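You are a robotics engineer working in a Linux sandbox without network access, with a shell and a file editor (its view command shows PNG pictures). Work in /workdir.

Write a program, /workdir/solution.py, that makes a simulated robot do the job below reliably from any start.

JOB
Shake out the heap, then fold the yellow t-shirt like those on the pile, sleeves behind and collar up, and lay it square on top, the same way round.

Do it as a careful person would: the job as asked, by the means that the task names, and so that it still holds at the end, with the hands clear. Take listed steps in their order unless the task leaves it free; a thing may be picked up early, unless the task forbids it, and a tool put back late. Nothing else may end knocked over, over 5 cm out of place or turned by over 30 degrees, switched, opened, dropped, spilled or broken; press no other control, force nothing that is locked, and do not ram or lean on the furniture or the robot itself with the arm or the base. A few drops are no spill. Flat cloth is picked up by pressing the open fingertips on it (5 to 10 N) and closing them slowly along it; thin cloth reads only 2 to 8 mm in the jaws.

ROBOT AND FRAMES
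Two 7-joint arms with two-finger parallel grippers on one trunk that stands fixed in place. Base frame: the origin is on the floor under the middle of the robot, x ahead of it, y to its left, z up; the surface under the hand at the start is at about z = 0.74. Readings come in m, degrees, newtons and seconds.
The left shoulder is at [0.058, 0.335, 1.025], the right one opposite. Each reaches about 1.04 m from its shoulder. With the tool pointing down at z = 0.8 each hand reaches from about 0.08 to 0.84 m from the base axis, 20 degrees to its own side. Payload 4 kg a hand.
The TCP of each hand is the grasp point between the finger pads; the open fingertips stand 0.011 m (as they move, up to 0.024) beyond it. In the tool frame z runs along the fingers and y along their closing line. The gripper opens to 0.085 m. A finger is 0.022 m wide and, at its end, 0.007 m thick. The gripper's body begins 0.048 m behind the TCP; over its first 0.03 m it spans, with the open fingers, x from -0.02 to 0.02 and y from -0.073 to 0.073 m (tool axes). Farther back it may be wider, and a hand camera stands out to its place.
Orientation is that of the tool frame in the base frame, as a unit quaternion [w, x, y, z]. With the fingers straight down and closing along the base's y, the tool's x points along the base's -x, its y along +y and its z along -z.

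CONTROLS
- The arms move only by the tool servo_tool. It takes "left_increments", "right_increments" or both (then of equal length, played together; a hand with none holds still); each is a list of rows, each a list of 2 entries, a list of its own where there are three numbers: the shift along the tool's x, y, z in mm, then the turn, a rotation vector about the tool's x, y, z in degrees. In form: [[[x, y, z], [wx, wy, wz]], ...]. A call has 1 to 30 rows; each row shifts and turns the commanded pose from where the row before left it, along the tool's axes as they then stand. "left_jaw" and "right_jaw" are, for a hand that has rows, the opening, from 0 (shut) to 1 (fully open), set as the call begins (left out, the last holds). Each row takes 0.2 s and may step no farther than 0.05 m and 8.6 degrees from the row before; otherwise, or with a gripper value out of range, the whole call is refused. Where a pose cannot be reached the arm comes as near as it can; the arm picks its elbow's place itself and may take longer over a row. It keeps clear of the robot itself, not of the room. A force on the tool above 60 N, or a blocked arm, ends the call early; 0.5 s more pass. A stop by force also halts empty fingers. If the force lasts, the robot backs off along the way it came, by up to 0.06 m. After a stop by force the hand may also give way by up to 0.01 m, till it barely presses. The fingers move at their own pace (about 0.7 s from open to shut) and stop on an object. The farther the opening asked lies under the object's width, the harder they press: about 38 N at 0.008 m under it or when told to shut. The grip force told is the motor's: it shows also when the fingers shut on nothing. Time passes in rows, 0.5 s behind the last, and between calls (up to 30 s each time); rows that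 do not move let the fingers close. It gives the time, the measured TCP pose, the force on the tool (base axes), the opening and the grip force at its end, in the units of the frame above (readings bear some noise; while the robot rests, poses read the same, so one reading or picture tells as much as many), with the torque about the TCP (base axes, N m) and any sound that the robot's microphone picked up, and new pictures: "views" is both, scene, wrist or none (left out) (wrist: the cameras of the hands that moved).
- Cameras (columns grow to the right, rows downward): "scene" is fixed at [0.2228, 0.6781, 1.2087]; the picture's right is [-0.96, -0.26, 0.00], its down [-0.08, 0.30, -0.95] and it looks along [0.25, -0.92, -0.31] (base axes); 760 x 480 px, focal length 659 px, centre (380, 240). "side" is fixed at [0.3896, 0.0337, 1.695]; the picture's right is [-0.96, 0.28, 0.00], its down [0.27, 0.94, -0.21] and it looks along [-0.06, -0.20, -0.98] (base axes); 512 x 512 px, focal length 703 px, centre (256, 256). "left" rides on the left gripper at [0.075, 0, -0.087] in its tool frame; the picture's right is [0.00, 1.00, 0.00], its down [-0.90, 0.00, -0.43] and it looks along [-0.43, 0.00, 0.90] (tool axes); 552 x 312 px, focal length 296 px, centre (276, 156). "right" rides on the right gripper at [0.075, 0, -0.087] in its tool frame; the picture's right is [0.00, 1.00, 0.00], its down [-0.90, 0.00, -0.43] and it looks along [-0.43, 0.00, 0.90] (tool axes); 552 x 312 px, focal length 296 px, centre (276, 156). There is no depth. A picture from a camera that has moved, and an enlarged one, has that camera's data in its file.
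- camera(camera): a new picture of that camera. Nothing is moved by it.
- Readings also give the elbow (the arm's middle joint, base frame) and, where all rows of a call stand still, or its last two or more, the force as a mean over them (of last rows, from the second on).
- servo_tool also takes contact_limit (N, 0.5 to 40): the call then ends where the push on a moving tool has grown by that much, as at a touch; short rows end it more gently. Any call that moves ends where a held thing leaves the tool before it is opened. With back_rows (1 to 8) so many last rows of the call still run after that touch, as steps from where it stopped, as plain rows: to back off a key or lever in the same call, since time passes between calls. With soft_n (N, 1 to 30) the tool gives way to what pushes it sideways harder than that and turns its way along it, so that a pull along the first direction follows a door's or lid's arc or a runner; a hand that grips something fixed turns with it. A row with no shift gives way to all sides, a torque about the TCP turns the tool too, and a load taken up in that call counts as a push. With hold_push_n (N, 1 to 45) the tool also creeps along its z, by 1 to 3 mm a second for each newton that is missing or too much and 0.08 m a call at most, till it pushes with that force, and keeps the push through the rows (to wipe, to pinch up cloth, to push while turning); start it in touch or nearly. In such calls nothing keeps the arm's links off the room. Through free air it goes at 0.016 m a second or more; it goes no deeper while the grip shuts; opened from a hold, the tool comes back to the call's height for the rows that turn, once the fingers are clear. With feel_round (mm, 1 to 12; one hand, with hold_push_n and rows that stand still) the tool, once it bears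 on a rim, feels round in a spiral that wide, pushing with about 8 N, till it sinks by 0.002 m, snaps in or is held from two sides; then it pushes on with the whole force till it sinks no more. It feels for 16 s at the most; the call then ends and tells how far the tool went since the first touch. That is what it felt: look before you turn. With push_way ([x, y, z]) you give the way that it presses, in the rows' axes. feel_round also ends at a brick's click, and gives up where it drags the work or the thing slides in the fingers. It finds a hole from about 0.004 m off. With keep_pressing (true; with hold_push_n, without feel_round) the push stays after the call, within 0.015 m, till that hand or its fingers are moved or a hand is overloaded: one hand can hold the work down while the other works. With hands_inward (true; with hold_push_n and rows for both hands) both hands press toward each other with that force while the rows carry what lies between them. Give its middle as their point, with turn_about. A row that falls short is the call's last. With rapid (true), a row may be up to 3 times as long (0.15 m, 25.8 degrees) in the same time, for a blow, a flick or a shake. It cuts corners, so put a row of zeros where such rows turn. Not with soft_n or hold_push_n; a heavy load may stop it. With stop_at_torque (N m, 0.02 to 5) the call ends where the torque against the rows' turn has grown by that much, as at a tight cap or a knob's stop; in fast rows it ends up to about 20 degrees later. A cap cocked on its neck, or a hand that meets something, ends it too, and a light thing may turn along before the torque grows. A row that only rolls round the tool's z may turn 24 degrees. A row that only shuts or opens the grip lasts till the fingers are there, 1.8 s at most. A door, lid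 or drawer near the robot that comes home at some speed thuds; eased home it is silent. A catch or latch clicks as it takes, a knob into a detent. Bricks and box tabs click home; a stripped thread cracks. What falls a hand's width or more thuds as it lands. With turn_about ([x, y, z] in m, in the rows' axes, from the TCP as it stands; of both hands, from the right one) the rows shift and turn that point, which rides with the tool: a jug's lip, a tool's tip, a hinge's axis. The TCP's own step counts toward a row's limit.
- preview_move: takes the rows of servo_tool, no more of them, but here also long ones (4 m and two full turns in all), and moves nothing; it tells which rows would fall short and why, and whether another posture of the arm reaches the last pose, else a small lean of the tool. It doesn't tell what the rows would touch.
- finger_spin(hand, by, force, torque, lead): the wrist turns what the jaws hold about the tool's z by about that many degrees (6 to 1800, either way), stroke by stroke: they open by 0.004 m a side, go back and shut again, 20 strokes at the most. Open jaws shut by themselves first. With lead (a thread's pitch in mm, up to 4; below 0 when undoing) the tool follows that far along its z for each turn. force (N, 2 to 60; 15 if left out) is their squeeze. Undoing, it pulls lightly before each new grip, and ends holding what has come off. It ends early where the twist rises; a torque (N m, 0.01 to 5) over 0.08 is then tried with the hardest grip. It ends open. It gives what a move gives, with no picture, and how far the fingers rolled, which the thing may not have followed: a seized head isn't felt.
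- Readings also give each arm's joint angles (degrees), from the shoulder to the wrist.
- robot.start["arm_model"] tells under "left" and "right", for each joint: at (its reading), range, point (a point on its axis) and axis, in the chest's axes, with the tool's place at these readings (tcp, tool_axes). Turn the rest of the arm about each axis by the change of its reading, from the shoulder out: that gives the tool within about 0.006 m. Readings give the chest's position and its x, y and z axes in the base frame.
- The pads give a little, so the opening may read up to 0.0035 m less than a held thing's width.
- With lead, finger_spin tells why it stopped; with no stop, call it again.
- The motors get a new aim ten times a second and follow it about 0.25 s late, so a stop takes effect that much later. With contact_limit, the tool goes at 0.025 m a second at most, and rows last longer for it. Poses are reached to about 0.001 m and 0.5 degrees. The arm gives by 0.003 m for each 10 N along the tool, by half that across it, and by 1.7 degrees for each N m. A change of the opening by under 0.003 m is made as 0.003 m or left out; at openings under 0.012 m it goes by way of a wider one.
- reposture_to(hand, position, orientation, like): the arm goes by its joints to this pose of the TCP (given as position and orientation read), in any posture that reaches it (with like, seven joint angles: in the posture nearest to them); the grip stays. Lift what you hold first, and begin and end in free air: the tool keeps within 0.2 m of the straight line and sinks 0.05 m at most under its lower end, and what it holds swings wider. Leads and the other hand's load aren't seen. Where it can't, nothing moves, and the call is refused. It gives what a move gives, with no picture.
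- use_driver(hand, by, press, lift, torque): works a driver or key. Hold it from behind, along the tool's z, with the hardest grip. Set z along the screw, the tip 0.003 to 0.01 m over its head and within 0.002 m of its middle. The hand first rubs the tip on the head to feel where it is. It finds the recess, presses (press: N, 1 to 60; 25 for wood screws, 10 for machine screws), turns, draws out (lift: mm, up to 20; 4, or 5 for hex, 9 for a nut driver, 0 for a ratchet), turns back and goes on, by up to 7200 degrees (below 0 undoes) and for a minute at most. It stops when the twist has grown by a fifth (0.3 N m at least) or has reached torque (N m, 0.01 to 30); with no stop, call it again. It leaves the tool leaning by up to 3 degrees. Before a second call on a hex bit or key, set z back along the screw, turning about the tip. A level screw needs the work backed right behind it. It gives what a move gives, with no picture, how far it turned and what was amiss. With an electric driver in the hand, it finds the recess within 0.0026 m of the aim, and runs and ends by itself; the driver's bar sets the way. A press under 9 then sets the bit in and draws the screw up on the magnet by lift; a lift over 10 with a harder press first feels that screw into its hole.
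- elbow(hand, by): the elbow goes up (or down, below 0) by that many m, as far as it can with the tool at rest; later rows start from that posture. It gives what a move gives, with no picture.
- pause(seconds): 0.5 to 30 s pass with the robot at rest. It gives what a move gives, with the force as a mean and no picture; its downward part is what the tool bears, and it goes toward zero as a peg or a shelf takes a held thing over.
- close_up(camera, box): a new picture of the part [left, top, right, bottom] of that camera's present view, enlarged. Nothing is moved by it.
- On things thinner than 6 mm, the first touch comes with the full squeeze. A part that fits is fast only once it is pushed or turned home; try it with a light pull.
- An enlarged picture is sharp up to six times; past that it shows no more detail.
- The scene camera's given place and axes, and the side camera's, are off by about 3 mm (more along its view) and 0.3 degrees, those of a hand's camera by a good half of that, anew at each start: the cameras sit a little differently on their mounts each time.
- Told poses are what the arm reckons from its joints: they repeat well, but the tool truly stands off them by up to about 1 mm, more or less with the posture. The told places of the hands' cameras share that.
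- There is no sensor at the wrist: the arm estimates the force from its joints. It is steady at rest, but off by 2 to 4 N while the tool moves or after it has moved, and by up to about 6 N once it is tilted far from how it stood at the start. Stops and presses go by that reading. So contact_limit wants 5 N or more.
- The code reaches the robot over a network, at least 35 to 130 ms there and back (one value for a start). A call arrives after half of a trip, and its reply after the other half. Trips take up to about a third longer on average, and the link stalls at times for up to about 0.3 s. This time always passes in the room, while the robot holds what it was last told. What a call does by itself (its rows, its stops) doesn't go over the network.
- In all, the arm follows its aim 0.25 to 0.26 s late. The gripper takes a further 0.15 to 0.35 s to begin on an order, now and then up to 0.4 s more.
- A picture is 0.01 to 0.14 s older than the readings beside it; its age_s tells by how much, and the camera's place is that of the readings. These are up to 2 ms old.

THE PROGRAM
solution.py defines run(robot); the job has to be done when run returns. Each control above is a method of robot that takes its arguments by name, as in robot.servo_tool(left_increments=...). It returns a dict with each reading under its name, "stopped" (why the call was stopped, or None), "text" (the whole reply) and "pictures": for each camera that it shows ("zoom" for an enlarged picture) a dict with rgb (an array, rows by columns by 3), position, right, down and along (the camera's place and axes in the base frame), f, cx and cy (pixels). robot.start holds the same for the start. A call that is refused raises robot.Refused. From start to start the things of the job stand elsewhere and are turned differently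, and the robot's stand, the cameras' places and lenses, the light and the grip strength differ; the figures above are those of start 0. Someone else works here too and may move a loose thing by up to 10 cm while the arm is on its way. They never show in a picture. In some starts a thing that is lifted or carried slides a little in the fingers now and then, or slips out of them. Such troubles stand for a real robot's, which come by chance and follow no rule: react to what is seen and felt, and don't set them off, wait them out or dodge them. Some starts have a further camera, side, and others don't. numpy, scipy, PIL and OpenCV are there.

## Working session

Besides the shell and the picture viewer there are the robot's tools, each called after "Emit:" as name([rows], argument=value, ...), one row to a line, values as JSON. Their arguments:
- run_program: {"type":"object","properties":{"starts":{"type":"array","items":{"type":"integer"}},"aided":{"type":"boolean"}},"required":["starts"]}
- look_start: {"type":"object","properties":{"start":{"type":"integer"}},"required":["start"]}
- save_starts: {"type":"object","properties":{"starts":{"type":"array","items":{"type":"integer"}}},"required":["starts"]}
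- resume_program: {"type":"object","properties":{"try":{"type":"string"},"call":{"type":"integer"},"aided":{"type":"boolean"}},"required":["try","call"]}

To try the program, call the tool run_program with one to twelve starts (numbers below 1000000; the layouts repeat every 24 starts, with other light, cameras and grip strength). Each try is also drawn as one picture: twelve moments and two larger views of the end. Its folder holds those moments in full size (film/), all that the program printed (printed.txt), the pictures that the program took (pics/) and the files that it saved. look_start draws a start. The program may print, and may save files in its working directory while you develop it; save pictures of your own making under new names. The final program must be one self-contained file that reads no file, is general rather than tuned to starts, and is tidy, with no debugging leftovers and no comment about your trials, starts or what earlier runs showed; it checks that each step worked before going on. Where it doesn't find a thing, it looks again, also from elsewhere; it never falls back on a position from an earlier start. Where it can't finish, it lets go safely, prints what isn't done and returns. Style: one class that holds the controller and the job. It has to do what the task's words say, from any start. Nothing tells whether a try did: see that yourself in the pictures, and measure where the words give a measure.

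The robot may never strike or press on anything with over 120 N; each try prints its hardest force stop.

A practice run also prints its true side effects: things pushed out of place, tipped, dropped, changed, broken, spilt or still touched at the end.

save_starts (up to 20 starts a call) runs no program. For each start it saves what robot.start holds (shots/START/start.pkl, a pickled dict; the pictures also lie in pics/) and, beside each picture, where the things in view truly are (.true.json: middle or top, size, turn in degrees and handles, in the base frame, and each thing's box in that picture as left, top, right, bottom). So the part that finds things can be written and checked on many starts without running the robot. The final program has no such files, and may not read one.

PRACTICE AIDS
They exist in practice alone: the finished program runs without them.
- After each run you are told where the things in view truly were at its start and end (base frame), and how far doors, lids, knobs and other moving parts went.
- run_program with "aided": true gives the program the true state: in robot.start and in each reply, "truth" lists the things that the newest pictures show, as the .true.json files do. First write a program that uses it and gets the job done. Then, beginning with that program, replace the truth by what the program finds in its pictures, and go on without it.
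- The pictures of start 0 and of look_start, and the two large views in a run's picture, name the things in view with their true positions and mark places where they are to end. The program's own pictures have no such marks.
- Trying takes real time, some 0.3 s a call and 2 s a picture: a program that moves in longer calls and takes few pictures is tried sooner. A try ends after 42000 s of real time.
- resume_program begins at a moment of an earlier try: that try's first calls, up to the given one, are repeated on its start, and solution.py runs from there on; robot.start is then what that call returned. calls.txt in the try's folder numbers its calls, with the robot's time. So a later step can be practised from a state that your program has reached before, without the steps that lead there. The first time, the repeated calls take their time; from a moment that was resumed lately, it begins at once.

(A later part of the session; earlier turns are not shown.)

View /workdir/v/m.png

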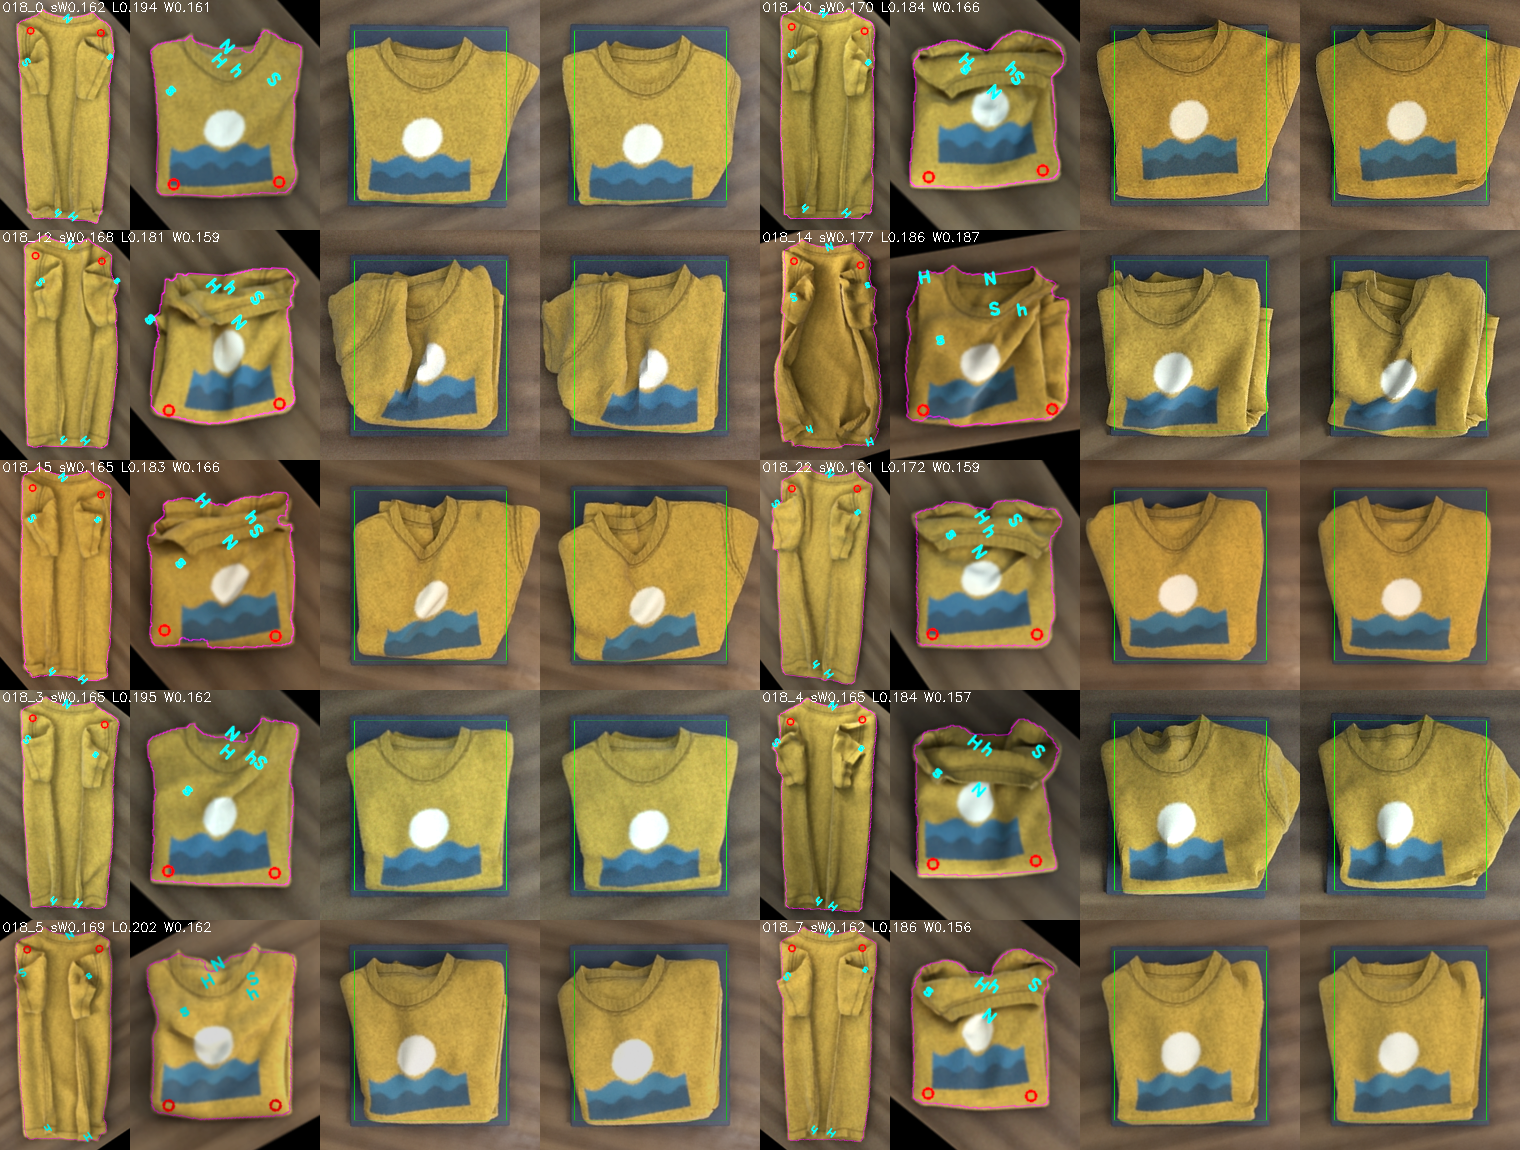

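```bash
cd /workdir; ls; wc -l src/*.py; cat src/a_head.py src/b_motion.py
```

```text
__pycache__
ba.py
base.py
cp.py
ds.py
e16.py
e17.py
e18.py
e18b.py
ed.py
exp1.py
exp2.py
exp3.py
exp4.py
fl.py
g1.py
gen.py
gp.py
hc.py
hd.py
hf.py
kin.py
m.py
mk.sh
mk_mock.py
mk_mock2.py
mk_run.sh
mk_run2.sh
mm.py
mock.py
mont.py
mv.py
off.py
ortho.py
pf.py
pf2.py
pics
pk.py
pr.py
runs
shots
sk.py
solution.py
src
src_v1
src_v2
src_v3
src_v4
src_v5
src_v6
src_v7
src_v8
src_v9
st.py
start0
stp.py
strip.py
sw.py
sy.py
t1.py
t10.py
t11.py
t12.py
t13.py
t14.py
t15.py
t16.py
t2.py
t3.py
t4.py
t5.py
t6.py
t7.py
t8.py
t9.py
v
  233 src/a_head.py
  337 src/b_motion.py
  259 src/c_vision.py
  343 src/d_job.py
   13 src/x_exp.py
   10 src/y_final.py
    6 src/y_gen.py
    3 src/y_run.py
  161 src/z_dev.py
 1365 total
"""Shake out a heaped t-shirt, fold it like the ones on the pile and lay it on top."""
import contextlib
import itertools
from typing import NamedTuple

import cv2
import numpy as np
from scipy import ndimage, optimize
from scipy.spatial.transform import Rotation

LEFT, RIGHT = HANDS = ("left", "right")
OTHER = {LEFT: RIGHT, RIGHT: LEFT}
SIDE = {LEFT: 1.0, RIGHT: -1.0}
SHOULDER = {hand: np.array([0.058, 0.335 * SIDE[hand], 1.025]) for hand in HANDS}
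UPPER_ARM, FOREARM, HAND_LENGTH = 0.421, 0.314, 0.334
ELBOW_UP = [0, 3, -8, 57, 0, 100, -8]
FINGERS_DOWN = Rotation.from_quat([0, 1, 0, 0])
HAND_BALLS = np.array([     # x, y, z in the tool's axes and radius of balls that enclose the hand and its camera
    [0, 0, 0.005, 0.018], [0, 0.03, -0.03, 0.025], [0, -0.03, -0.03, 0.025], [0, 0.038, -0.07, 0.028], [0, -0.038, -0.07, 0.028],
    [0, 0, -0.11, 0.045], [0, 0, -0.16, 0.05], [0, 0, -0.21, 0.055], [0, 0, -0.26, 0.055], [0, 0, -0.31, 0.06],
    [0.075, 0.028, -0.1, 0.03], [0.075, -0.028, -0.1, 0.03]])

TABLE_Z = 0.74
TIP = 0.024                 # shut fingertips beyond the TCP
OPEN = 0.085
CELL = 0.002                # cell size of the maps seen from above
MAP = np.stack(np.meshgrid(np.arange(1.06, 0.12, -CELL), np.arange(1.0, -0.9, -CELL), indexing="ij"), -1)

FARTHEST = 0.965            # how far from its shoulder a hand still works on the table
FARTHEST_ON_PILE = 0.995    # ... and on the pile
EMPTY = 0.0005              # shut fingers that read less than this hold nothing
THIN = 0.0013               # ... and less than this, no more than an edge
PUSH = 7.0                  # force of the fingertips on the cloth in a pinch
SPREAD_BITE = 0.03          # opening of the fingers for a pinch: to shake the shirt out,
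SIDE_BITE = 0.026           # ... to fold a side,
HALF_BITE = 0.03            # ... to fold it in half
CREASE_BITE = 0.028         # ... and to carry it by its crease
CREASE_INSET = 0.018        # how far from its ends the crease is pinched
MOST_LEAN = 28              # a hand that leans farther shoves a side along instead of turning it over
HEM_ALLOWANCE = -0.006      # how far beyond the pile's edge a side is creased at the hem
ARMHOLE_ALLOWANCE = 0.009   # ... and at the armhole
SIDE_STROKE = 0.012         # how far the opened fingers stroke a folded side flat
HALF_ROLLS = (0, 0)         # how the hands are turned from the way of the half fold, at its start and its end
SLEEVE_GRIP = 0.017         # how far beyond the body a sleeve is pinched at the most
UPPER_SHARE = 0.53          # the share of the shirt's length that shows on top when it is folded
DRAG = 0.025                # how far the folded shirt is drawn along as it is laid on the pile

HALF_LANDING = 0.02
HALF_INSET = 0.006
MOST_DRAW = 0.12
CREASE_SHIFT = 0.0

SHIRT_WIDTH, SHIRT_LENGTH, SLEEVE_SPAN, COLLAR_WIDTH = 0.285, 0.385, 0.445, 0.09
ARMHOLE = 0.09              # from the collar's end of the shirt down to the middle of the armhole


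class Setback(Exception):
    """A step did not come off; the shirt has to be looked at anew."""


class GiveUp(Exception):
    """The job cannot be finished."""


class Plan(NamedTuple):
    """By hand: where it pinches, where it takes the cloth, its turn from the line of the pair and its tilt in the pinch."""
    points: dict
    goals: dict
    twist: dict
    tilts: dict


def unit(v):
    v = np.asarray(v, float)
    return v / (np.linalg.norm(v) + 1e-12)


def across(v):
    """The plane vector v turned a quarter turn to the left."""
    return np.array([-v[1], v[0]])


def distance(a, b):
    return float(np.linalg.norm(np.asarray(a) - b))


def heading(v):
    return float(np.degrees(np.arctan2(v[1], v[0])))


def bearing(points):
    """How far the line between the two hands' points is turned from lying crosswise before the robot."""
    return heading(-across(points[LEFT] - points[RIGHT])) if len(points) == 2 else 0.0


def reach(hand, point):
    return distance(point, SHOULDER[hand][:2])


def effort(points):
    """How awkward it is for the hands to work at their points: far out, cramped or one behind the other."""
    reaches = np.array([reach(hand, point) for hand, point in points.items()])
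    strain = (reaches / 0.8) ** 6 + (0.28 / reaches) ** 4 + 100 * np.maximum(reaches + 0.02 - FARTHEST, 0)
    return float(strain.sum() + (bearing(points) / 80) ** 2)


def direction(degrees):
    return np.array([np.cos(np.radians(degrees)), np.sin(np.radians(degrees))])


def above(xy, height):
    """The place so high over a point of the table."""
    return np.array([xy[0], xy[1], TABLE_Z + height])


def disc(radius):
    size = 2 * int(round(radius / CELL)) + 1
    return cv2.getStructuringElement(cv2.MORPH_ELLIPSE, (size, size))


def morph(mask, operation, radius):
    return cv2.morphologyEx(mask.astype(np.uint8), operation, disc(radius)) > 0


def blobs(mask, least_area):
    """The connected parts of a map mask, largest first."""
    count, labels, stats, _ = cv2.connectedComponentsWithStats(mask.astype(np.uint8))
    order = sorted(range(1, count), key=lambda i: -stats[i, cv2.CC_STAT_AREA])
    return [labels == i for i in order if stats[i, cv2.CC_STAT_AREA] * CELL ** 2 >= least_area]


def area(mask):
    return float(mask.sum()) * CELL ** 2


def cell_of(xy):
    """Row and column of plane points in the maps."""
    return (MAP[0, 0] - np.asarray(xy)) / CELL


def outline(mask):
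    contours, _ = cv2.findContours(mask.astype(np.uint8), cv2.RETR_EXTERNAL, cv2.CHAIN_APPROX_NONE)
    cells = max(contours, key=len)[:, 0]
    return MAP[cells[:, 1], cells[:, 0]]


def sample(values, places):
    """A map's values at plane points."""
    return ndimage.map_coordinates(values, np.moveaxis(cell_of(places), -1, 0), order=1, mode="nearest")


def tip(mask, way, depth=0.035):
    """The middle of the part of a mask that reaches farthest along a direction."""
    end = mask & (MAP @ way > (MAP[mask] @ way).max() - depth)
    return MAP[max(blobs(end, 0), key=lambda part: (MAP[part] @ way).max())].mean(0)


class Rectangle(NamedTuple):
    """A shirt's place on the table; up points to its collar."""
    middle: np.ndarray
    up: np.ndarray
    length: float
    width: float

    def local(self, points):
        return (points - self.middle) @ self.up, (points - self.middle) @ across(self.up)

    def point(self, along, aside):
        return self.middle + self.up * along + across(self.up) * aside

    def points(self, pairs):
        return self.point(pairs[:, :1], pairs[:, 1:])

    def corners(self):
        return self.points(np.array([(1, 1), (1, -1), (-1, -1), (-1, 1)]) * (self.length / 2, self.width / 2))

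    def outside(self, points):
        """How far points lie beyond the edges."""
        along, aside = self.local(points)
        return np.maximum(abs(along) - self.length / 2, abs(aside) - self.width / 2)


def end_of(mask, frame, aside):
    """How far along a frame a mask reaches under the whole width of a finger that stands so far aside."""
    along, offset = frame.local(MAP[mask])
    return min(along[abs(offset - aside - shift) < 0.003].max() for shift in (-0.008, 0, 0.008))


def shoulder_grips(mask, frame, depth):
    """Two places so deep inside the shoulders of a shirt whose sides are folded, as (along, aside) in its frame."""
    along, aside = frame.local(MAP[mask])
    top, half, grips = frame.length / 2, frame.width / 2, []
    for side in (1, -1):
        edge = min((side * aside[abs(top - along - below) < 0.003]).max() for below in (0.045, 0.06))
        out = side * np.clip(edge - 0.018, half - 0.03, half - 0.016)
        grips.append((np.clip(end_of(mask, frame, out), top - 0.04, top - 0.018) - depth, out))
    return np.array(grips)


def fit_rectangle(mask, up):
    """The rectangle that the outline of a mask follows; up is roughly the way of its length."""
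    points, middle = outline(mask), MAP[mask].mean(0)
    for _ in range(4):
        along, aside = (points - middle) @ up, (points - middle) @ across(up)
        flanks = [(abs(along) < 0.32 * np.ptp(along)) & (aside * sign > 0) for sign in (1, -1)]
        ends = [(abs(aside) < 0.065) & (along * sign > 0.35 * np.ptp(along)) for sign in (1, -1)]
        if min(part.sum() for part in flanks + ends) < 3:
            raise Setback("the outline is no rectangle")
        slants = [np.polyfit(along[side], aside[side], 1)[0] for side in flanks]
        if np.ptp(along) < 0.3:
            slants.append(-np.polyfit(aside[ends[1]], along[ends[1]], 1)[0])
        left, right = np.median(aside[flanks[0]]), np.median(aside[flanks[1]])
        top, bottom = along[ends[0]].max(), np.percentile(along[ends[1]], 25)
        middle = middle + up * (top + bottom) / 2 + across(up) * (left + right) / 2
        up = unit(up + across(up) * np.mean(slants))
    return Rectangle(middle, up, top - bottom, left - right)


class Folder:
    """The controller of the two arms and the job that they do."""

    def __init__(self, robot):
        self.robot = robot
        self.reading = robot.start
        self.aim = {}
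        self.yaw = {hand: 180.0 * SIDE[hand] for hand in HANDS}
        self.holding = set()
        self.twist = {}
        self.chance = np.random.default_rng(0)
        self.spreads_left = 16
        self.near = self.far = self.left_end = self.right_end = self.on_table = None
        self.pile = self.pile_top = self.pile_print = self.work_y = self.flat_places = None
        self.take_measured_poses(HANDS)

    # ------------------------------------------------------------------ moving the arms

    def take_measured_poses(self, hands):
        for hand in hands:
            w, x, y, z = self.reading[hand + "_orientation"]
            self.aim[hand] = (np.array(self.reading[hand + "_position"]), Rotation.from_quat([x, y, z, w]))

    def tips(self, hand):
        """Where the shut fingertips are aimed."""
        position, rotation = self.aim[hand]
        return position + rotation.apply([0, 0, TIP])

    @staticmethod
    def attitude(hand, place, yaw, tilt=(0, 0)):
        """Fingers down, turned by yaw; their tips lean by the plane vector tilt (degrees), and out or in as far as reach needs."""
        offset = np.asarray(place) - SHOULDER[hand]
        outward, leans = unit(offset[:2]), np.radians(np.arange(-200, 400) * 0.2)
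        tilts = np.radians(tilt) + leans[:, None] * outward
        angles = np.linalg.norm(tilts, axis=1)
        wrists = offset - HAND_LENGTH * np.c_[tilts * np.sinc(angles / np.pi)[:, None], -np.cos(angles)]
        span = np.linalg.norm(wrists, axis=1)
        bend = np.arccos(np.clip((span ** 2 + FOREARM ** 2 - UPPER_ARM ** 2) / (2 * span * FOREARM), -1, 1))
        kink = np.arctan2(wrists[:, 2], wrists[:, :2] @ outward) - bend + np.pi / 2 - tilts @ outward
        strain = np.maximum(span - 0.715, 0) + np.maximum(0.27 - span, 0) + 0.1 * np.maximum(kink - np.radians(106), 0)
        x, y = tilts[np.argmin(strain + 1e-4 * abs(leans))]
        return Rotation.from_rotvec([y, -x, 0]) * Rotation.from_euler("z", yaw, degrees=True) * FINGERS_DOWN

    @staticmethod
    def clearance(poses):
        """The gap between the two arms with their hands at these TCP poses."""
        balls = []
        for hand, (position, rotation) in poses.items():
            wrist = position + rotation.apply([0, 0, TIP - HAND_LENGTH])
            line, span = unit(wrist - SHOULDER[hand]), distance(wrist, SHOULDER[hand])
            ahead = min((UPPER_ARM ** 2 - FOREARM ** 2 + span ** 2) / (2 * span), UPPER_ARM)
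            elbow = SHOULDER[hand] + line * ahead + unit([0, 0, 1] - line * line[2]) * np.sqrt(UPPER_ARM ** 2 - ahead ** 2)
            middles = np.r_[position + rotation.apply(HAND_BALLS[:, :3]), np.linspace(wrist, elbow, 6), np.linspace(elbow, SHOULDER[hand], 6)]
            balls.append((middles, np.r_[HAND_BALLS[:, 3], np.full(12, 0.06)]))
        (first, first_radii), (second, second_radii) = balls
        return float((np.linalg.norm(first[:, None] - second, axis=-1) - first_radii[:, None] - second_radii).min())

    def leeway(self, position, rotation):
        """The gap from the body of a hand at this TCP pose to the wall behind the table, and to the pile unless it works there."""
        middles, radii = position + rotation.apply(HAND_BALLS[1:, :3]), HAND_BALLS[1:, 3]
        gaps = self.far - middles[:, 0]
        if self.pile.outside((position + rotation.apply([0, 0, TIP]))[:2]) > 0.042:
            gaps = np.minimum(gaps, np.maximum(middles[:, 2] - self.pile_top, self.pile.outside(middles[:, :2])))
        return float((gaps - radii).min())

    def send(self, poses, jaws=None, **options):
        """Play one TCP pose a row for each hand. Returns whether all rows were run."""
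        count = len(next(iter(poses.values())))
        for first in range(0, count, 30):
            arguments = dict(options)
            for hand, sequence in poses.items():
                rows = []
                for position, rotation in sequence[first:first + 30]:
                    last_position, last_rotation = self.aim[hand]
                    back = last_rotation.inv()
                    rows.append([(1000 * back.apply(position - last_position)).tolist(),
                                 (back * rotation).as_rotvec(degrees=True).tolist()])
                    self.aim[hand] = (position, rotation)
                arguments[hand + "_increments"] = rows
                if jaws and hand in jaws:
                    arguments[hand + "_jaw"] = float(jaws[hand] / OPEN)
            self.reading = self.robot.servo_tool(**arguments)
            astray = max(distance(self.reading[hand + "_position"], self.aim[hand][0]) for hand in poses)
            fell_short = any("out of reach" in key for key in self.reading)
            if self.reading["stopped"] or fell_short or astray > 0.02 or "hold_push_n" in options:
                self.take_measured_poses(poses)
            if self.reading["stopped"] or astray > 0.02:
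                return False
        return True

    def stand(self, hands, rows, jaws=None, **options):
        return self.send({hand: [self.aim[hand]] * rows for hand in hands}, jaws, **options)

    def travel(self, routes, step=0.04, jaws=None, **options):
        """Move the fingertips together through their stations, each (place, yaw or None[, tilt])."""
< truncated lines 401-403 >
        for stations in zip(*routes.values()):
            legs = {}
            for hand, (place, yaw, *tilt) in zip(routes, stations):
                position, rotation = poses[hand][-1]
                start = position + rotation.apply([0, 0, TIP])
                yaw = yaws[hand] if yaw is None else yaw
                deviation = (rotation * self.attitude(hand, start, yaws[hand]).inv()).as_rotvec()
                legs[hand] = (start, np.asarray(place, float), yaws[hand], yaw, np.array(tilt[0] if tilt else (0, 0)), deviation)
                yaws[hand] = yaw
            count = max(1, *(int(np.ceil(distance(leg[0], leg[1]) / step - 1e-6)) for leg in legs.values()))
            while True:
                rows = {hand: [self.pose_on_leg(hand, leg, (i + 1) / count) for i in range(count)] for hand, leg in legs.items()}
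                pairs = [pair for hand in routes for pair in zip(poses[hand][-1:] + rows[hand], rows[hand])]
                if all((a[1].inv() * b[1]).magnitude() <= most_turn and distance(a[0], b[0]) <= most_shift for a, b in pairs):
                    break
                count += 1
                if count > 90:
                    raise Setback("a hand cannot be led that way")
            for hand in routes:
                poses[hand] += rows[hand]
        least = min(self.clearance(self.aim) - 0.002, 0.0)
        if any(self.clearance({**self.aim, **dict(zip(poses, row))}) < least for row in zip(*poses.values())):
            raise Setback("the arms would meet")
        self.yaw = yaws
        if rapid:
            options["rapid"] = True
        return self.send({hand: sequence[1:] for hand, sequence in poses.items()}, jaws, **options)

    def pose_on_leg(self, hand, leg, share):
        start, end, first_yaw, last_yaw, tilt, deviation = leg
        place = start + (end - start) * share
        rotation = self.attitude(hand, place, first_yaw + (last_yaw - first_yaw) * share, tilt * share)
        rotation = Rotation.from_rotvec(deviation * (1 - share)) * rotation
        return place - rotation.apply([0, 0, TIP]), rotation

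    def withdraw(self, shift=0.0):
        """Raise the empty hands high over the table, elbows up and wrists in the middle of their range."""
        for hand in HANDS:
            position, rotation = self.aim[hand]
            if position[2] < TABLE_Z + 0.15:
                self.send({hand: [(position + [0, 0, rise], rotation) for rise in (0.04, 0.08, 0.12)]}, {hand: OPEN})
        for hand in sorted(HANDS, key=lambda hand: -SIDE[hand] * self.aim[hand][0][1]):
            place = np.array([0.434, 0.28 * SIDE[hand] + shift, 1.31])
            if distance(self.tips(hand), place) < 0.005:
                continue
            self.yaw[hand] = 180.0 * SIDE[hand]
            rotation = self.attitude(hand, place, self.yaw[hand], (35, 0))
            x, y, z, w = rotation.as_quat()
            self.reading = self.robot.reposture_to(hand=hand, position=(place - rotation.apply([0, 0, TIP])).tolist(),
                                                   orientation=[w, x, y, z], like=ELBOW_UP)
            self.take_measured_poses([hand])

    def approach(self, routes, jaws):
        """Move the empty hands quickly along their routes; if an arm is in the way, once more from high over the table."""
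        for _ in range(2):
            with contextlib.suppress(Setback):
                if self.travel(routes, 0.1, jaws):
                    return
            self.withdraw()
        raise Setback("a hand does not get to its place")

    def raise_elbows(self):
        """Bring an elbow that has sagged toward the other arm back up over its own."""
        for hand in HANDS:
            position, rotation = self.aim[hand]
            wrist = position + rotation.apply([0, 0, TIP - HAND_LENGTH])
            outward = SIDE[hand] * across(unit((wrist - SHOULDER[hand])[:2]))
            if (self.reading[hand + "_elbow"] - SHOULDER[hand])[:2] @ outward < -0.07:
                with contextlib.suppress(self.robot.Refused):
                    self.reading = self.robot.elbow(hand=hand, by=0.1)

    @staticmethod
    def park_pose(hand, y):
        """Where a hand waits while the other works about this far to the side."""
        return np.array([0.36, SIDE[hand] * np.clip(0.5 + SIDE[hand] * y, 0.33, 0.75), 1.06]), 160.0 * SIDE[hand]

    # ------------------------------------------------------------------ handling cloth

    def is_empty(self, hand):
        return self.reading[hand + "_width"] < EMPTY

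    def check_hold(self):
        if any(self.is_empty(hand) for hand in self.holding):
            raise Setback("the cloth is not in the fingers")

    def stations(self, points, height, tilts=None, twist=None):
        """A station for each hand over its point. A pair turns with the line between its points and splays when close.

        With tilts, the fingertips stay level.
        """
        result = {}
        for hand, point in points.items():
            yaw, tilt = bearing(points) + (twist or self.twist)[hand], np.array(tilts[hand] if tilts else (0, 0), float)
            if len(points) == 2:
                inward = points[OTHER[hand]] - point
                axis = direction(yaw) if tilts else unit(inward)
                splay = np.clip((0.25 - np.linalg.norm(inward)) * 160, 0, 18) * np.clip(1.4 * unit(inward) @ axis, -1, 1)
                tilt += axis * np.sign(splay) * max(abs(splay) - max(np.sign(splay) * tilt @ axis, 0), 0)
            result[hand] = (above(point, height[hand] if isinstance(height, dict) else height), yaw, tilt)
        return result

    @staticmethod
    def rolled(angles, points, way, roll):
        """The angles of a pair of hands once each has rolled its inner side so far toward a plane vector."""
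        if len(points) == 1:
            return angles
        return {hand: angles[hand] + roll * np.sign(across(points[OTHER[hand]] - points[hand]) @ way) for hand in points}

    def lead(self, course, step=0.04):
        """Move the hands through a course of (points, height[, tilts[, twist]])."""
        stations = [self.stations(*moment) for moment in course]
        arrived = self.travel({hand: [each[hand] for each in stations] for hand in stations[0]}, step)
        self.check_hold()
        if not arrived:
            raise Setback("a move was cut short")

    @staticmethod
    def level_stance(hand, point, closing):
        """A closing direction near the given one, and a tilt, that reach a point with both fingertips level."""
        changes, leans = (grid.ravel() for grid in np.meshgrid(np.arange(-90, 91, 10), np.arange(-60, 61, 3), indexing="ij"))
        free = direction(heading(closing) + changes + 90)
        fingers = np.c_[(free * np.sin(np.radians(leans))).T, -np.cos(np.radians(leans))]
        span = np.linalg.norm(above(point, 0) - SHOULDER[hand] - HAND_LENGTH * fingers, axis=1)
        costs = np.where((span > 0.27) & (span < 0.713), abs(changes) + abs(leans) + leans ** 2 / 60, np.inf)
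        best = np.argmin(costs)
        if np.isinf(costs[best]):
            raise Setback("the cloth is out of reach")
        return heading(closing) + changes[best], free[:, best] * leans[best]

    def plan_grips(self, points, closing, goals, rolls=(0, 0)):
        """Twists and tilts for a pinch that leave the wrists room to go on to the goals, and the arms room beside each other.

        A pair may be rolled from the closing direction, by one angle at the points and another at the goals.
        """
        lines = self.rolled(dict.fromkeys(points, heading(closing)), points, closing, rolls[0])
        changes = self.rolled(dict.fromkeys(points, 0), points, closing, rolls[1] - rolls[0])
        choices, tilts = {}, {}
        for hand, point in points.items():
            line, tilts[hand] = self.level_stance(hand, point, direction(lines[hand]))

            def strain(twist):
                return max(abs(twist + change + bearing(at) - 178 * SIDE[hand] - heading(at[hand] - SHOULDER[hand][:2]))
                           for at, change in ((points, 0), (goals, changes[hand])))

            twists = sorted((line - 90 - bearing(points) + 180 * k for k in range(-4, 5)), key=strain)
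            if strain(twists[0]) > 160 or reach(hand, goals[hand]) > (FARTHEST_ON_PILE if self.pile.outside(goals[hand]) < 0 else FARTHEST):
                raise Setback("a hand cannot get from the cloth to its goal")
            choices[hand] = twists[:2 if strain(twists[1]) < 160 else 1]

        def poses(*moment):
            turns = {hand: (place, self.attitude(hand, place, *rest)) for hand, (place, *rest) in self.stations(*moment).items()}
            return {hand: (place - turn.apply([0, 0, TIP]), turn) for hand, (place, turn) in turns.items()}

        def gap(twist):
            moments = [poses(points, 0.0, tilts, twist), poses(points, 0.15, tilts, twist)]
            for share, height in ((0.3, 0.16), (0.6, 0.18), (1, 0.05)) if any(rolls) else ((1, 0.05),):
                moments.append(poses({hand: points[hand] + share * (goals[hand] - points[hand]) for hand in points}, height, None,
                                     {hand: twist[hand] + share * changes[hand] for hand in points}))
            gaps = [self.leeway(*pose) + 0.004 for moment in moments for pose in moment.values()]
            gaps += [self.clearance(moment) for moment in moments if len(moment) == 2]
            return min(gaps + [0.03])

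        twist = max((dict(zip(choices, pair)) for pair in itertools.product(*choices.values())), key=gap)
        if gap(twist) < 0.006:
            raise Setback("the arms have no room")
        return twist, tilts

    def share_out(self, points, closing, goals, rolls=(0, 0)):
        """Which hand takes which of one or two points to its goal, as a Plan; None if the arms cannot."""
        options = [(dict(zip(hands, points)), dict(zip(hands, goals))) for hands in itertools.permutations(HANDS, len(points))]
        for option in sorted(options, key=lambda option: sum(map(effort, option))):
            if max(abs(bearing(at)) for at in option) < 110:
                with contextlib.suppress(Setback):
                    return Plan(*option, *self.plan_grips(option[0], closing, option[1], rolls))
        return None

    def nudge(self, shifts, jaws=None):
        """Shift the fingertips by one offset a row from where they are, turning the hands only as far as reach needs."""
        poses = {}
        for hand, rows in shifts.items():
            start, rotation = self.tips(hand), self.aim[hand][1]
            fingers = rotation.apply([0, 0, 1])
            tilt = unit(fingers[:2]) * np.degrees(np.arccos(min(-fingers[2], 1)))
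            relative = self.attitude(hand, start, 0, tilt).inv() * rotation
            turns = [self.attitude(hand, start + shift, 0, tilt) * relative for shift in rows]
            poses[hand] = [(start + shift - turn.apply([0, 0, TIP]), turn) for shift, turn in zip(rows, turns)]
        self.send(poses, jaws)

    def pinch(self, plan, bite, inside, height=0.004):
        """Press each hand's open fingertips on the cloth at its point and shut them.

        A hand that gets no more than an edge tries again a little nearer to the point inside. Returns the points that are held.
        """
        points, _, self.twist, tilts = plan
        routes = {hand: [station] for hand, station in self.stations(points, height + 0.1, tilts).items()}
        for hand in set(HANDS) - set(points):
            routes[hand] = [self.park_pose(hand, points[OTHER[hand]][1])]
        self.approach(routes, dict.fromkeys(points, bite))
        if len(points) == 2:
            self.raise_elbows()
        self.lead([(points, height + rise, tilts) for rise in (0.03, 0.01, 0.0)])
        points, empty = dict(points), list(points)
        for attempt in range(3):
            if attempt:
                steps = {hand: 0.011 * unit(inside - points[hand]) for hand in empty}
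                points.update({hand: points[hand] + step for hand, step in steps.items()})
                self.nudge({hand: [np.r_[step * share, rise] for share, rise in ((0, 0.02), (0, 0.03), (1, 0.03), (1, 0.02), (1, 0.01), (1, 0.004))]
                            for hand, step in steps.items()}, dict.fromkeys(empty, bite))
            self.stand(empty, 3, hold_push_n=PUSH)
            self.stand(empty, 2, dict.fromkeys(empty, 0.0), hold_push_n=PUSH)
            empty = [hand for hand in empty if self.reading[hand + "_width"] < THIN]
            if not empty:
                break
        self.holding = set(points)
        self.check_hold()
        return points

    def let_go(self, stroke=(0, 0), opening=0.018):
        """Open the fingers, stroke the pinched bit flat along a plane vector and rise."""
        hands = sorted(self.holding)
        self.holding = set()
        if hands:
            self.stand(hands, 2, dict.fromkeys(hands, opening))
            shifts = [np.r_[stroke, 0] / 2, *(np.r_[stroke, rise] for rise in (0, 0.02, 0.055, 0.09))]
            self.nudge(dict.fromkeys(hands, shifts))

    def put_down(self):
        """Lay whatever is still in the fingers on the free part of the table, let go and withdraw."""
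        hands = [hand for hand in sorted(self.holding) if not self.is_empty(hand)]
        places = {hand: self.tips(hand) for hand in hands}
        if hands and max(place[2] for place in places.values()) > TABLE_Z + 0.04:
            shift = np.array([self.near + 0.22, self.work_y]) - np.mean(list(places.values()), axis=0)[:2]
            with contextlib.suppress(Setback):
                for hand in self.holding.difference(hands):
                    self.travel({hand: [(self.tips(hand) + [0, 0, 0.08], None), self.park_pose(hand, self.work_y)]}, 0.1, {hand: OPEN})
            with contextlib.suppress(Setback):
                self.travel({hand: [(np.r_[place[:2], max(place[2], TABLE_Z + 0.45)], None), (above(place[:2] + shift + [0.08, 0], 0.45), None),
                                    (above(place[:2] + shift - [0.08, 0], 0.03), None)] for hand, place in places.items()})
        self.let_go(opening=0.04)
        self.withdraw()

    def shake(self, depth=0.11, times=2):
        strokes = {hand: [(self.aim[hand][0] - [0, 0, depth], self.aim[hand][1]), self.aim[hand]] * times
                   for hand in sorted(self.holding)}
        self.send(strokes, rapid=True)
        self.check_hold()

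    def stretch(self, most, slack=0.012):
        """Draw the two hands apart until the cloth between them is taut. Returns the span to hold it with."""
        left, right = self.tips(LEFT), self.tips(RIGHT)
        way = unit(left - right) * max(most - distance(left, right), 0.004) / 2
        taut = not self.travel({LEFT: [(left + way, None)], RIGHT: [(right - way, None)]}, 0.005, contact_limit=5.0)
        self.check_hold()
        return distance(self.tips(LEFT), self.tips(RIGHT)) - slack * taut
```

```bash
cd /workdir; cat src/c_vision.py
```

```text
    # ------------------------------------------------------------------ seeing

    @staticmethod
    def from_above(picture, z):
        """A hand camera's picture as a map of the plane at height z, and where that map is valid."""
        offset = np.dstack([MAP, np.full(MAP.shape[:2], z)]) - picture["position"]
        depth = np.maximum(offset @ picture["along"], 1e-3)
        u, v = offset @ picture["right"] / depth, offset @ picture["down"] / depth
        column, row = picture["cx"] + picture["f"] * u - 0.5, picture["cy"] + picture["f"] * v - 0.5
        rows, columns = picture["rgb"].shape[:2]
        seen = (column >= 0) & (column <= columns - 1) & (row >= 0) & (row <= rows - 1)
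        seen &= ~((v > 0.135) & (abs(u) > 0.32) & (abs(u) < 0.48 + 1.45 * (v - 0.135)))
        pixels_per_cell = CELL * picture["f"] / (picture["position"][2] - z)
        smooth = cv2.GaussianBlur(picture["rgb"], (0, 0), 0.35 * pixels_per_cell)
        return cv2.remap(smooth, column.astype(np.float32), row.astype(np.float32), cv2.INTER_LINEAR), seen

    def classify(self, picture, z=TABLE_Z + 0.004):
        """Maps of the wood, the yellow cloth and the blue and white of the print."""
        image, seen = self.from_above(picture, z)
        log = np.log(cv2.GaussianBlur(image.astype(np.float32), (0, 0), 0.6) + 2)
        warm, yellowness, light = log[..., 0] - log[..., 1], log[..., 1] - log[..., 2], log[..., 1]
        cloth = seen & (yellowness > 0.6) & (light > np.log(30))
        if area(cloth) < 0.002:
            raise Setback("no cloth in view")
        around = seen & morph(cloth, cv2.MORPH_DILATE, 0.08) & ~morph(cloth, cv2.MORPH_DILATE, 0.02) & (yellowness > 0.08)
        if area(around) < 0.002:
            raise Setback("no table in view")
        wood_warm, wood_yellowness, wood_light = (np.median(channel[around]) for channel in (warm, yellowness, light))
        warm, yellowness, light = warm - wood_warm, yellowness - wood_yellowness, light - wood_light
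        maps = {
            "yellow": (yellowness > 0.55 * np.median(yellowness[cloth])) & (light > -1.3),
            "blue": (warm < -0.3) & (yellowness < 0),
            "white": (light > 0.42) & (warm < -0.04) & (yellowness < 0.2),
            "wood": (abs(warm) < 0.085) & (yellowness > -0.12) & (yellowness < 0.25),
        }
        return {"seen": seen, "image": image, "light": light, **{name: mask & seen for name, mask in maps.items()}}

    def picture_from(self, hand, station):
        """A picture by one hand's camera, with the other hand out of the way."""
        self.approach({hand: [station], OTHER[hand]: [self.park_pose(OTHER[hand], station[0][1])]}, dict.fromkeys(HANDS, OPEN))
        self.stand([hand], 1, views="wrist")
        return self.reading["pictures"][hand]

    def enlarge(self, hand, picture, points, z):
        """A close-up of the part of a picture in which these points of the plane at height z lie."""
        offset = np.c_[points, np.full(len(points), z)] - picture["position"]
        pixels = picture["f"] * np.c_[offset @ picture["right"], offset @ picture["down"]] / (offset @ picture["along"])[:, None]
        pixels += [picture["cx"], picture["cy"]]
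        full = np.array(picture["rgb"].shape[1::-1])
        size = full * np.clip(((np.ptp(pixels, axis=0) + 16) / full).max(), 0.3, 1)
        corner = np.clip((pixels.min(0) + pixels.max(0) - size) / 2, 0, full - size)
        box = [int(value) for value in (*corner, *(corner + size))]
        return self.robot.close_up(camera=hand, box=box)["pictures"]["zoom"]

    def survey(self):
        """Find the table and the pile, and choose the places for shaking out and folding."""
        for shift in (0.0, -0.15, 0.15):
            self.withdraw(shift)
            self.stand(HANDS, 1, dict.fromkeys(HANDS, OPEN), views="wrist")
            pictures = [self.reading["pictures"][hand] for hand in HANDS]
            with contextlib.suppress(Setback):
                self.find_table([self.classify(picture) for picture in pictures])
                self.find_pile(pictures)
                self.choose_places()
                return
        raise GiveUp("the table with the pile of folded shirts is not to be seen")

    def find_table(self, views):
        x, y = MAP[..., 0], MAP[..., 1]
        seen = views[0]["seen"] | views[1]["seen"]
        yellow = views[0]["yellow"] | views[1]["yellow"]
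        top = views[0]["wood"] | views[1]["wood"] | yellow
        known = seen & (top | ~morph(yellow, cv2.MORPH_DILATE, 0.06))
        row, column = np.median(np.argwhere(morph(yellow, cv2.MORPH_OPEN, 0.01)), axis=0).astype(int)

        def extent(window, axis, middle):
            share = (top & window).sum(axis) / np.maximum((known & window).sum(axis), 1)
            gaps = np.flatnonzero(ndimage.median_filter(share, 5) < 0.5)
            return gaps[gaps < middle].max(initial=0), gaps[gaps > middle].min(initial=len(share) - 1)

        self.far, self.near = x[extent(abs(y - y[row, column]) < 0.4, 1, row), 0]
        self.left_end, self.right_end = y[0, extent((x > self.near + 0.02) & (x < self.near + 0.28), 0, column)]
        self.on_table = (x > self.near) & (x < self.far) & (y > self.right_end) & (y < self.left_end)

    def find_sun(self, pictures, z):
        """The round white spot of the print on the pile, as a point of the plane at height z."""
        best, best_score = None, 0.15
        for view in (self.classify(picture, z) for picture in pictures):
            board = ~view["wood"] & ~view["yellow"] & ~view["white"] & view["seen"] & (view["light"] < 0.1)
            for spot in blobs(morph(view["white"] & self.on_table, cv2.MORPH_OPEN, 0.008), 0.0008):
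                middle = MAP[spot].mean(0)
                around = np.linalg.norm(MAP - middle, axis=-1)
                radius = np.sqrt(area(spot) / np.pi)
                roundness = spot[around < radius].mean()
                cloth = (view["yellow"] | view["blue"])[(around > radius + 0.008) & (around < radius + 0.036)].mean()
                score = roundness ** 4 * cloth ** 2 * min(4 * board[(around > 0.1) & (around < 0.14)].mean(), 1)
                if score > best_score:
                    best, best_score = middle, score
        if best is None:
            raise Setback("no print shows on the pile")
        return best

    def find_print(self, picture, z):
        """The print on top of the pile: its sun, the way from the waves up to the sun, and the waves' area."""
        sun = self.find_sun([picture], z)
        view = self.classify(picture, z)
        waves = morph(view["blue"], cv2.MORPH_OPEN, 0.008) & (np.linalg.norm(MAP - sun, axis=-1) < 0.058)
        if area(waves) < 0.0005:
            raise Setback("no print shows on the pile")
        return sun, unit(sun - MAP[waves].mean(0)), area(waves)

    def picture_over(self, point, hand=None):
        """A picture straight down on a point."""
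        hand = hand or (LEFT if point[1] > 0.1 else RIGHT)
        return self.picture_from(hand, (np.array([point[0] - 0.04, point[1], 1.15]), 180.0 * SIDE[hand], (22, 0)))

    def find_pile(self, overviews):
        """Find the pile in pictures of the whole table, and its height from two nearer ones."""
        z = TABLE_Z + 0.04
        rough = self.find_sun(overviews, z)
        hand = LEFT if rough[1] > 0.1 else RIGHT
        aside = np.array([0, 0.16 if rough[1] < SHOULDER[hand][1] else -0.16])
        pictures = [self.picture_over(point, hand) for point in (rough + aside, rough)]
        suns = [self.find_sun([picture], z) for picture in pictures]
        slopes = [(sun - picture["position"][:2]) / (z - picture["position"][2]) for sun, picture in zip(suns, pictures)]
        parallax = slopes[0] - slopes[1]
        self.pile_top = z + (suns[1] - suns[0]) @ parallax / (parallax @ parallax)
        self.measure_pile(pictures[1])

    def measure_pile(self, picture):
        """The pile's place, turn and size, from the outlines of its shirts and of the board under them."""
        self.pile_print = sun, up, _ = self.find_print(picture, self.pile_top)
        view = self.classify(picture, TABLE_Z + 0.008)
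        raised = ~view["wood"] & view["seen"] & self.on_table & (np.linalg.norm(MAP - sun - 0.03 * up, axis=-1) < 0.19)
        raised = morph(ndimage.binary_fill_holes(morph(raised, cv2.MORPH_OPEN, 0.002)), cv2.MORPH_OPEN, 0.006)
        parts = blobs(raised & (abs((MAP - sun) @ across(up)) < 0.13), 0.02)
        if not parts:
            raise Setback("the pile has no clear outline")
        board = fit_rectangle(parts[0], up)
        shirts = morph(self.classify(picture, self.pile_top - 0.012)["yellow"], cv2.MORPH_OPEN, 0.004) & (board.outside(MAP) < 0)
        along, aside = board.local(MAP[shirts])
        middle = board.point((along.max() + along.min()) / 2, (aside.max() + aside.min()) / 2)
        if distance(middle, board.middle) > 0.02:
            raise Setback("the pile has no clear outline")
        self.pile = Rectangle((middle + board.middle) / 2, board.up, np.ptp(along) + CELL, np.ptp(aside) + CELL)

    def look_at_pile(self):
        """Measure the pile anew, from straight above if it has been moved."""
        for _ in range(3):
            before = self.pile.middle
            self.measure_pile(self.picture_over(before))
            if distance(self.pile.middle, before) < 0.04:
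                return

    def look(self):
        """See the shirt from above, first in the whole table and then enlarged."""
        for y in (self.work_y, self.left_end - 0.25, self.right_end + 0.25):
            hand = LEFT if y > 0 else RIGHT
            place = np.array([max(self.near + 0.075, 0.32), np.clip(y, SHOULDER[hand][1] - 0.22, SHOULDER[hand][1] + 0.22), 1.32])
            with contextlib.suppress(Setback):
                picture = self.picture_from(hand, (place, 180.0 * SIDE[hand], (30, 0)))
                whole = self.find_shirt(picture)
                return self.find_shirt(self.enlarge(hand, picture, outline(whole["shirt"]), TABLE_Z))
        raise Setback("the shirt is not to be seen on the table")

    def find_shirt(self, picture):
        view = self.classify(picture)
        camera = picture["position"]
        shift = (self.pile.middle - camera[:2]) * (self.pile_top - TABLE_Z) / (camera[2] - self.pile_top)
        pile = (self.pile.outside(MAP) < 0.02) | (self.pile.outside(MAP - shift) < 0.012)
        room = morph(self.on_table, cv2.MORPH_DILATE, 0.02) & ~pile
        yellow = morph(view["yellow"] & room, cv2.MORPH_OPEN, 0.002)
        inner = morph(self.on_table, cv2.MORPH_ERODE, 0.006) & ~morph(pile, cv2.MORPH_DILATE, 0.016)
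        printed = view["blue"] & morph(yellow, cv2.MORPH_DILATE, 0.04) | view["white"] & morph(yellow, cv2.MORPH_CLOSE, 0.07)
        printed = morph(printed & inner, cv2.MORPH_OPEN, 0.004)
        parts = blobs(ndimage.binary_fill_holes(morph(yellow | printed, cv2.MORPH_CLOSE, 0.004)), 0.008)
        if not parts:
            raise Setback("the shirt is not in view")
        return {**view, "shirt": parts[0], "blue": view["blue"] & parts[0], "white": view["white"] & parts[0]}

    def find_hem(self, view):
        """The shirt as a rectangle from its hem up, if a straight edge between two square corners shows; of several, the stitched one."""
        rim, cloth = outline(view["shirt"]), MAP[view["shirt"]]
        best, best_seam = None, -np.inf
        for up in map(direction, np.arange(0, 360, 3)):
            depth, aside = rim @ up - (rim @ up).min(), rim @ across(up)
            bands = [cloth[abs(cloth @ up - (rim @ up).min() - at) < CELL] @ across(up) for at in (0.04, 0.06, 0.08, 0.1)]
            if not all(len(band) and abs(np.ptp(band) - SHIRT_WIDTH) < 0.025 for band in bands):
                continue
            lefts, rights = np.array([(band.max(), band.min()) for band in bands]).T
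            left, right = np.median(lefts), np.median(rights)
            edge = (aside < left - 0.03) & (aside > right + 0.03) & (depth < 0.1)
            if max(np.ptp(lefts), np.ptp(rights)) > 0.015 or edge.sum() * CELL < 0.55 * SHIRT_WIDTH or depth[edge].max() > 0.03:
                continue
            if abs(depth[edge] - np.polyval(np.polyfit(aside[edge], depth[edge], 2), aside[edge])).max() > 0.007:
                continue
            up = unit(up - across(up) * np.polyfit(aside[edge], depth[edge], 1)[0])
            seam = self.seam_depth(view, rim[edge], up)
            if seam > best_seam:
                band = cloth[abs(cloth @ up - np.median(rim[edge] @ up) - 0.06) < 0.02] @ across(up)
                start = up * np.median(rim[edge] @ up) + across(up) * band.mean()
                length = ((rim - start) @ up).max()
                best, best_seam = Rectangle(start + up * length / 2, up, length, left - right), seam
        return best

    @staticmethod
    def find_collar(view, shirt):
        """The two tips of the collar on a shirt that lies spread out."""
        rim = outline(view["shirt"])
        along, aside = shirt.local(rim)
        return np.array([rim[np.argmax(along - (abs(side * aside - 0.055) > 0.04))] for side in (1, -1)])

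    @staticmethod
    def seam_depth(view, edge, inward):
        """How much darker than its surroundings a line of stitches along an edge is."""
        places = edge[:, None] + np.arange(0.004, 0.031, 0.001)[:, None] * inward
        profile = np.median(sample(view["light"], places), axis=0)
        return float((np.minimum(profile[:-8], profile[8:]) - profile[4:-4]).max())

    @staticmethod
    def is_smooth(view, packet):
        """Whether the chest of a folded shirt is free of the shadows that wrinkles or a flopped collar cast."""
        along, aside = packet.local(MAP)
        chest = morph(view["yellow"], cv2.MORPH_ERODE, 0.006) & (along > 0.01) & (along < packet.length / 2) & (abs(aside) < 0.06)
        return (cv2.morphologyEx(view["light"], cv2.MORPH_BLACKHAT, disc(0.012))[chest] > 0.25).mean() < 0.06

    @staticmethod
    def find_corners(shirt):
        """The jutting corners of the outline, each as (point, outward direction, sharpness)."""
        rim = ndimage.gaussian_filter1d(outline(shirt), 1.0, axis=0, mode="wrap")
        before, after = (np.roll(rim, shift, axis=0) - rim for shift in (11, -11))
        outward = -(before + after) / 2
        height = np.linalg.norm(outward, axis=1)
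        filled = sample(ndimage.uniform_filter(shirt.astype(float), 17), rim)
        sharpness = height * (filled < 0.45)
        peaks = (sharpness == ndimage.maximum_filter1d(sharpness, 21, mode="wrap")) & (sharpness > 0.008)
        return [(rim[i], unit(outward[i]), sharpness[i]) for i in np.flatnonzero(peaks)]

    @staticmethod
    def follow(frame, before, after, kept):
        """Where a frame on the shirt has gone, judged by the part of its old outline that was left alone."""
        gap = (ndimage.distance_transform_edt(~after) - ndimage.distance_transform_edt(after) + 1) * CELL
        rim = outline(before)
        along, aside = frame.local(rim[kept(*frame.local(rim))])

        def moved(change):
            return frame._replace(middle=frame.middle + change[:2], up=direction(heading(frame.up) + 300 * change[2]))

        def misfit(change):
            return np.r_[sample(gap, moved(change).point(along[:, None], aside[:, None])), change]

        def slopes(change):
            return np.array([misfit(change + step) - misfit(change - step) for step in 0.001 * np.eye(3)]).T / 0.002

        fit = optimize.least_squares(misfit, np.zeros(3), slopes, loss="soft_l1", f_scale=0.002, x_scale=0.01)
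        if np.median(abs(fit.fun)) > 0.005:
            raise Setback("the shirt has lost its shape")
        return moved(fit.x)
```

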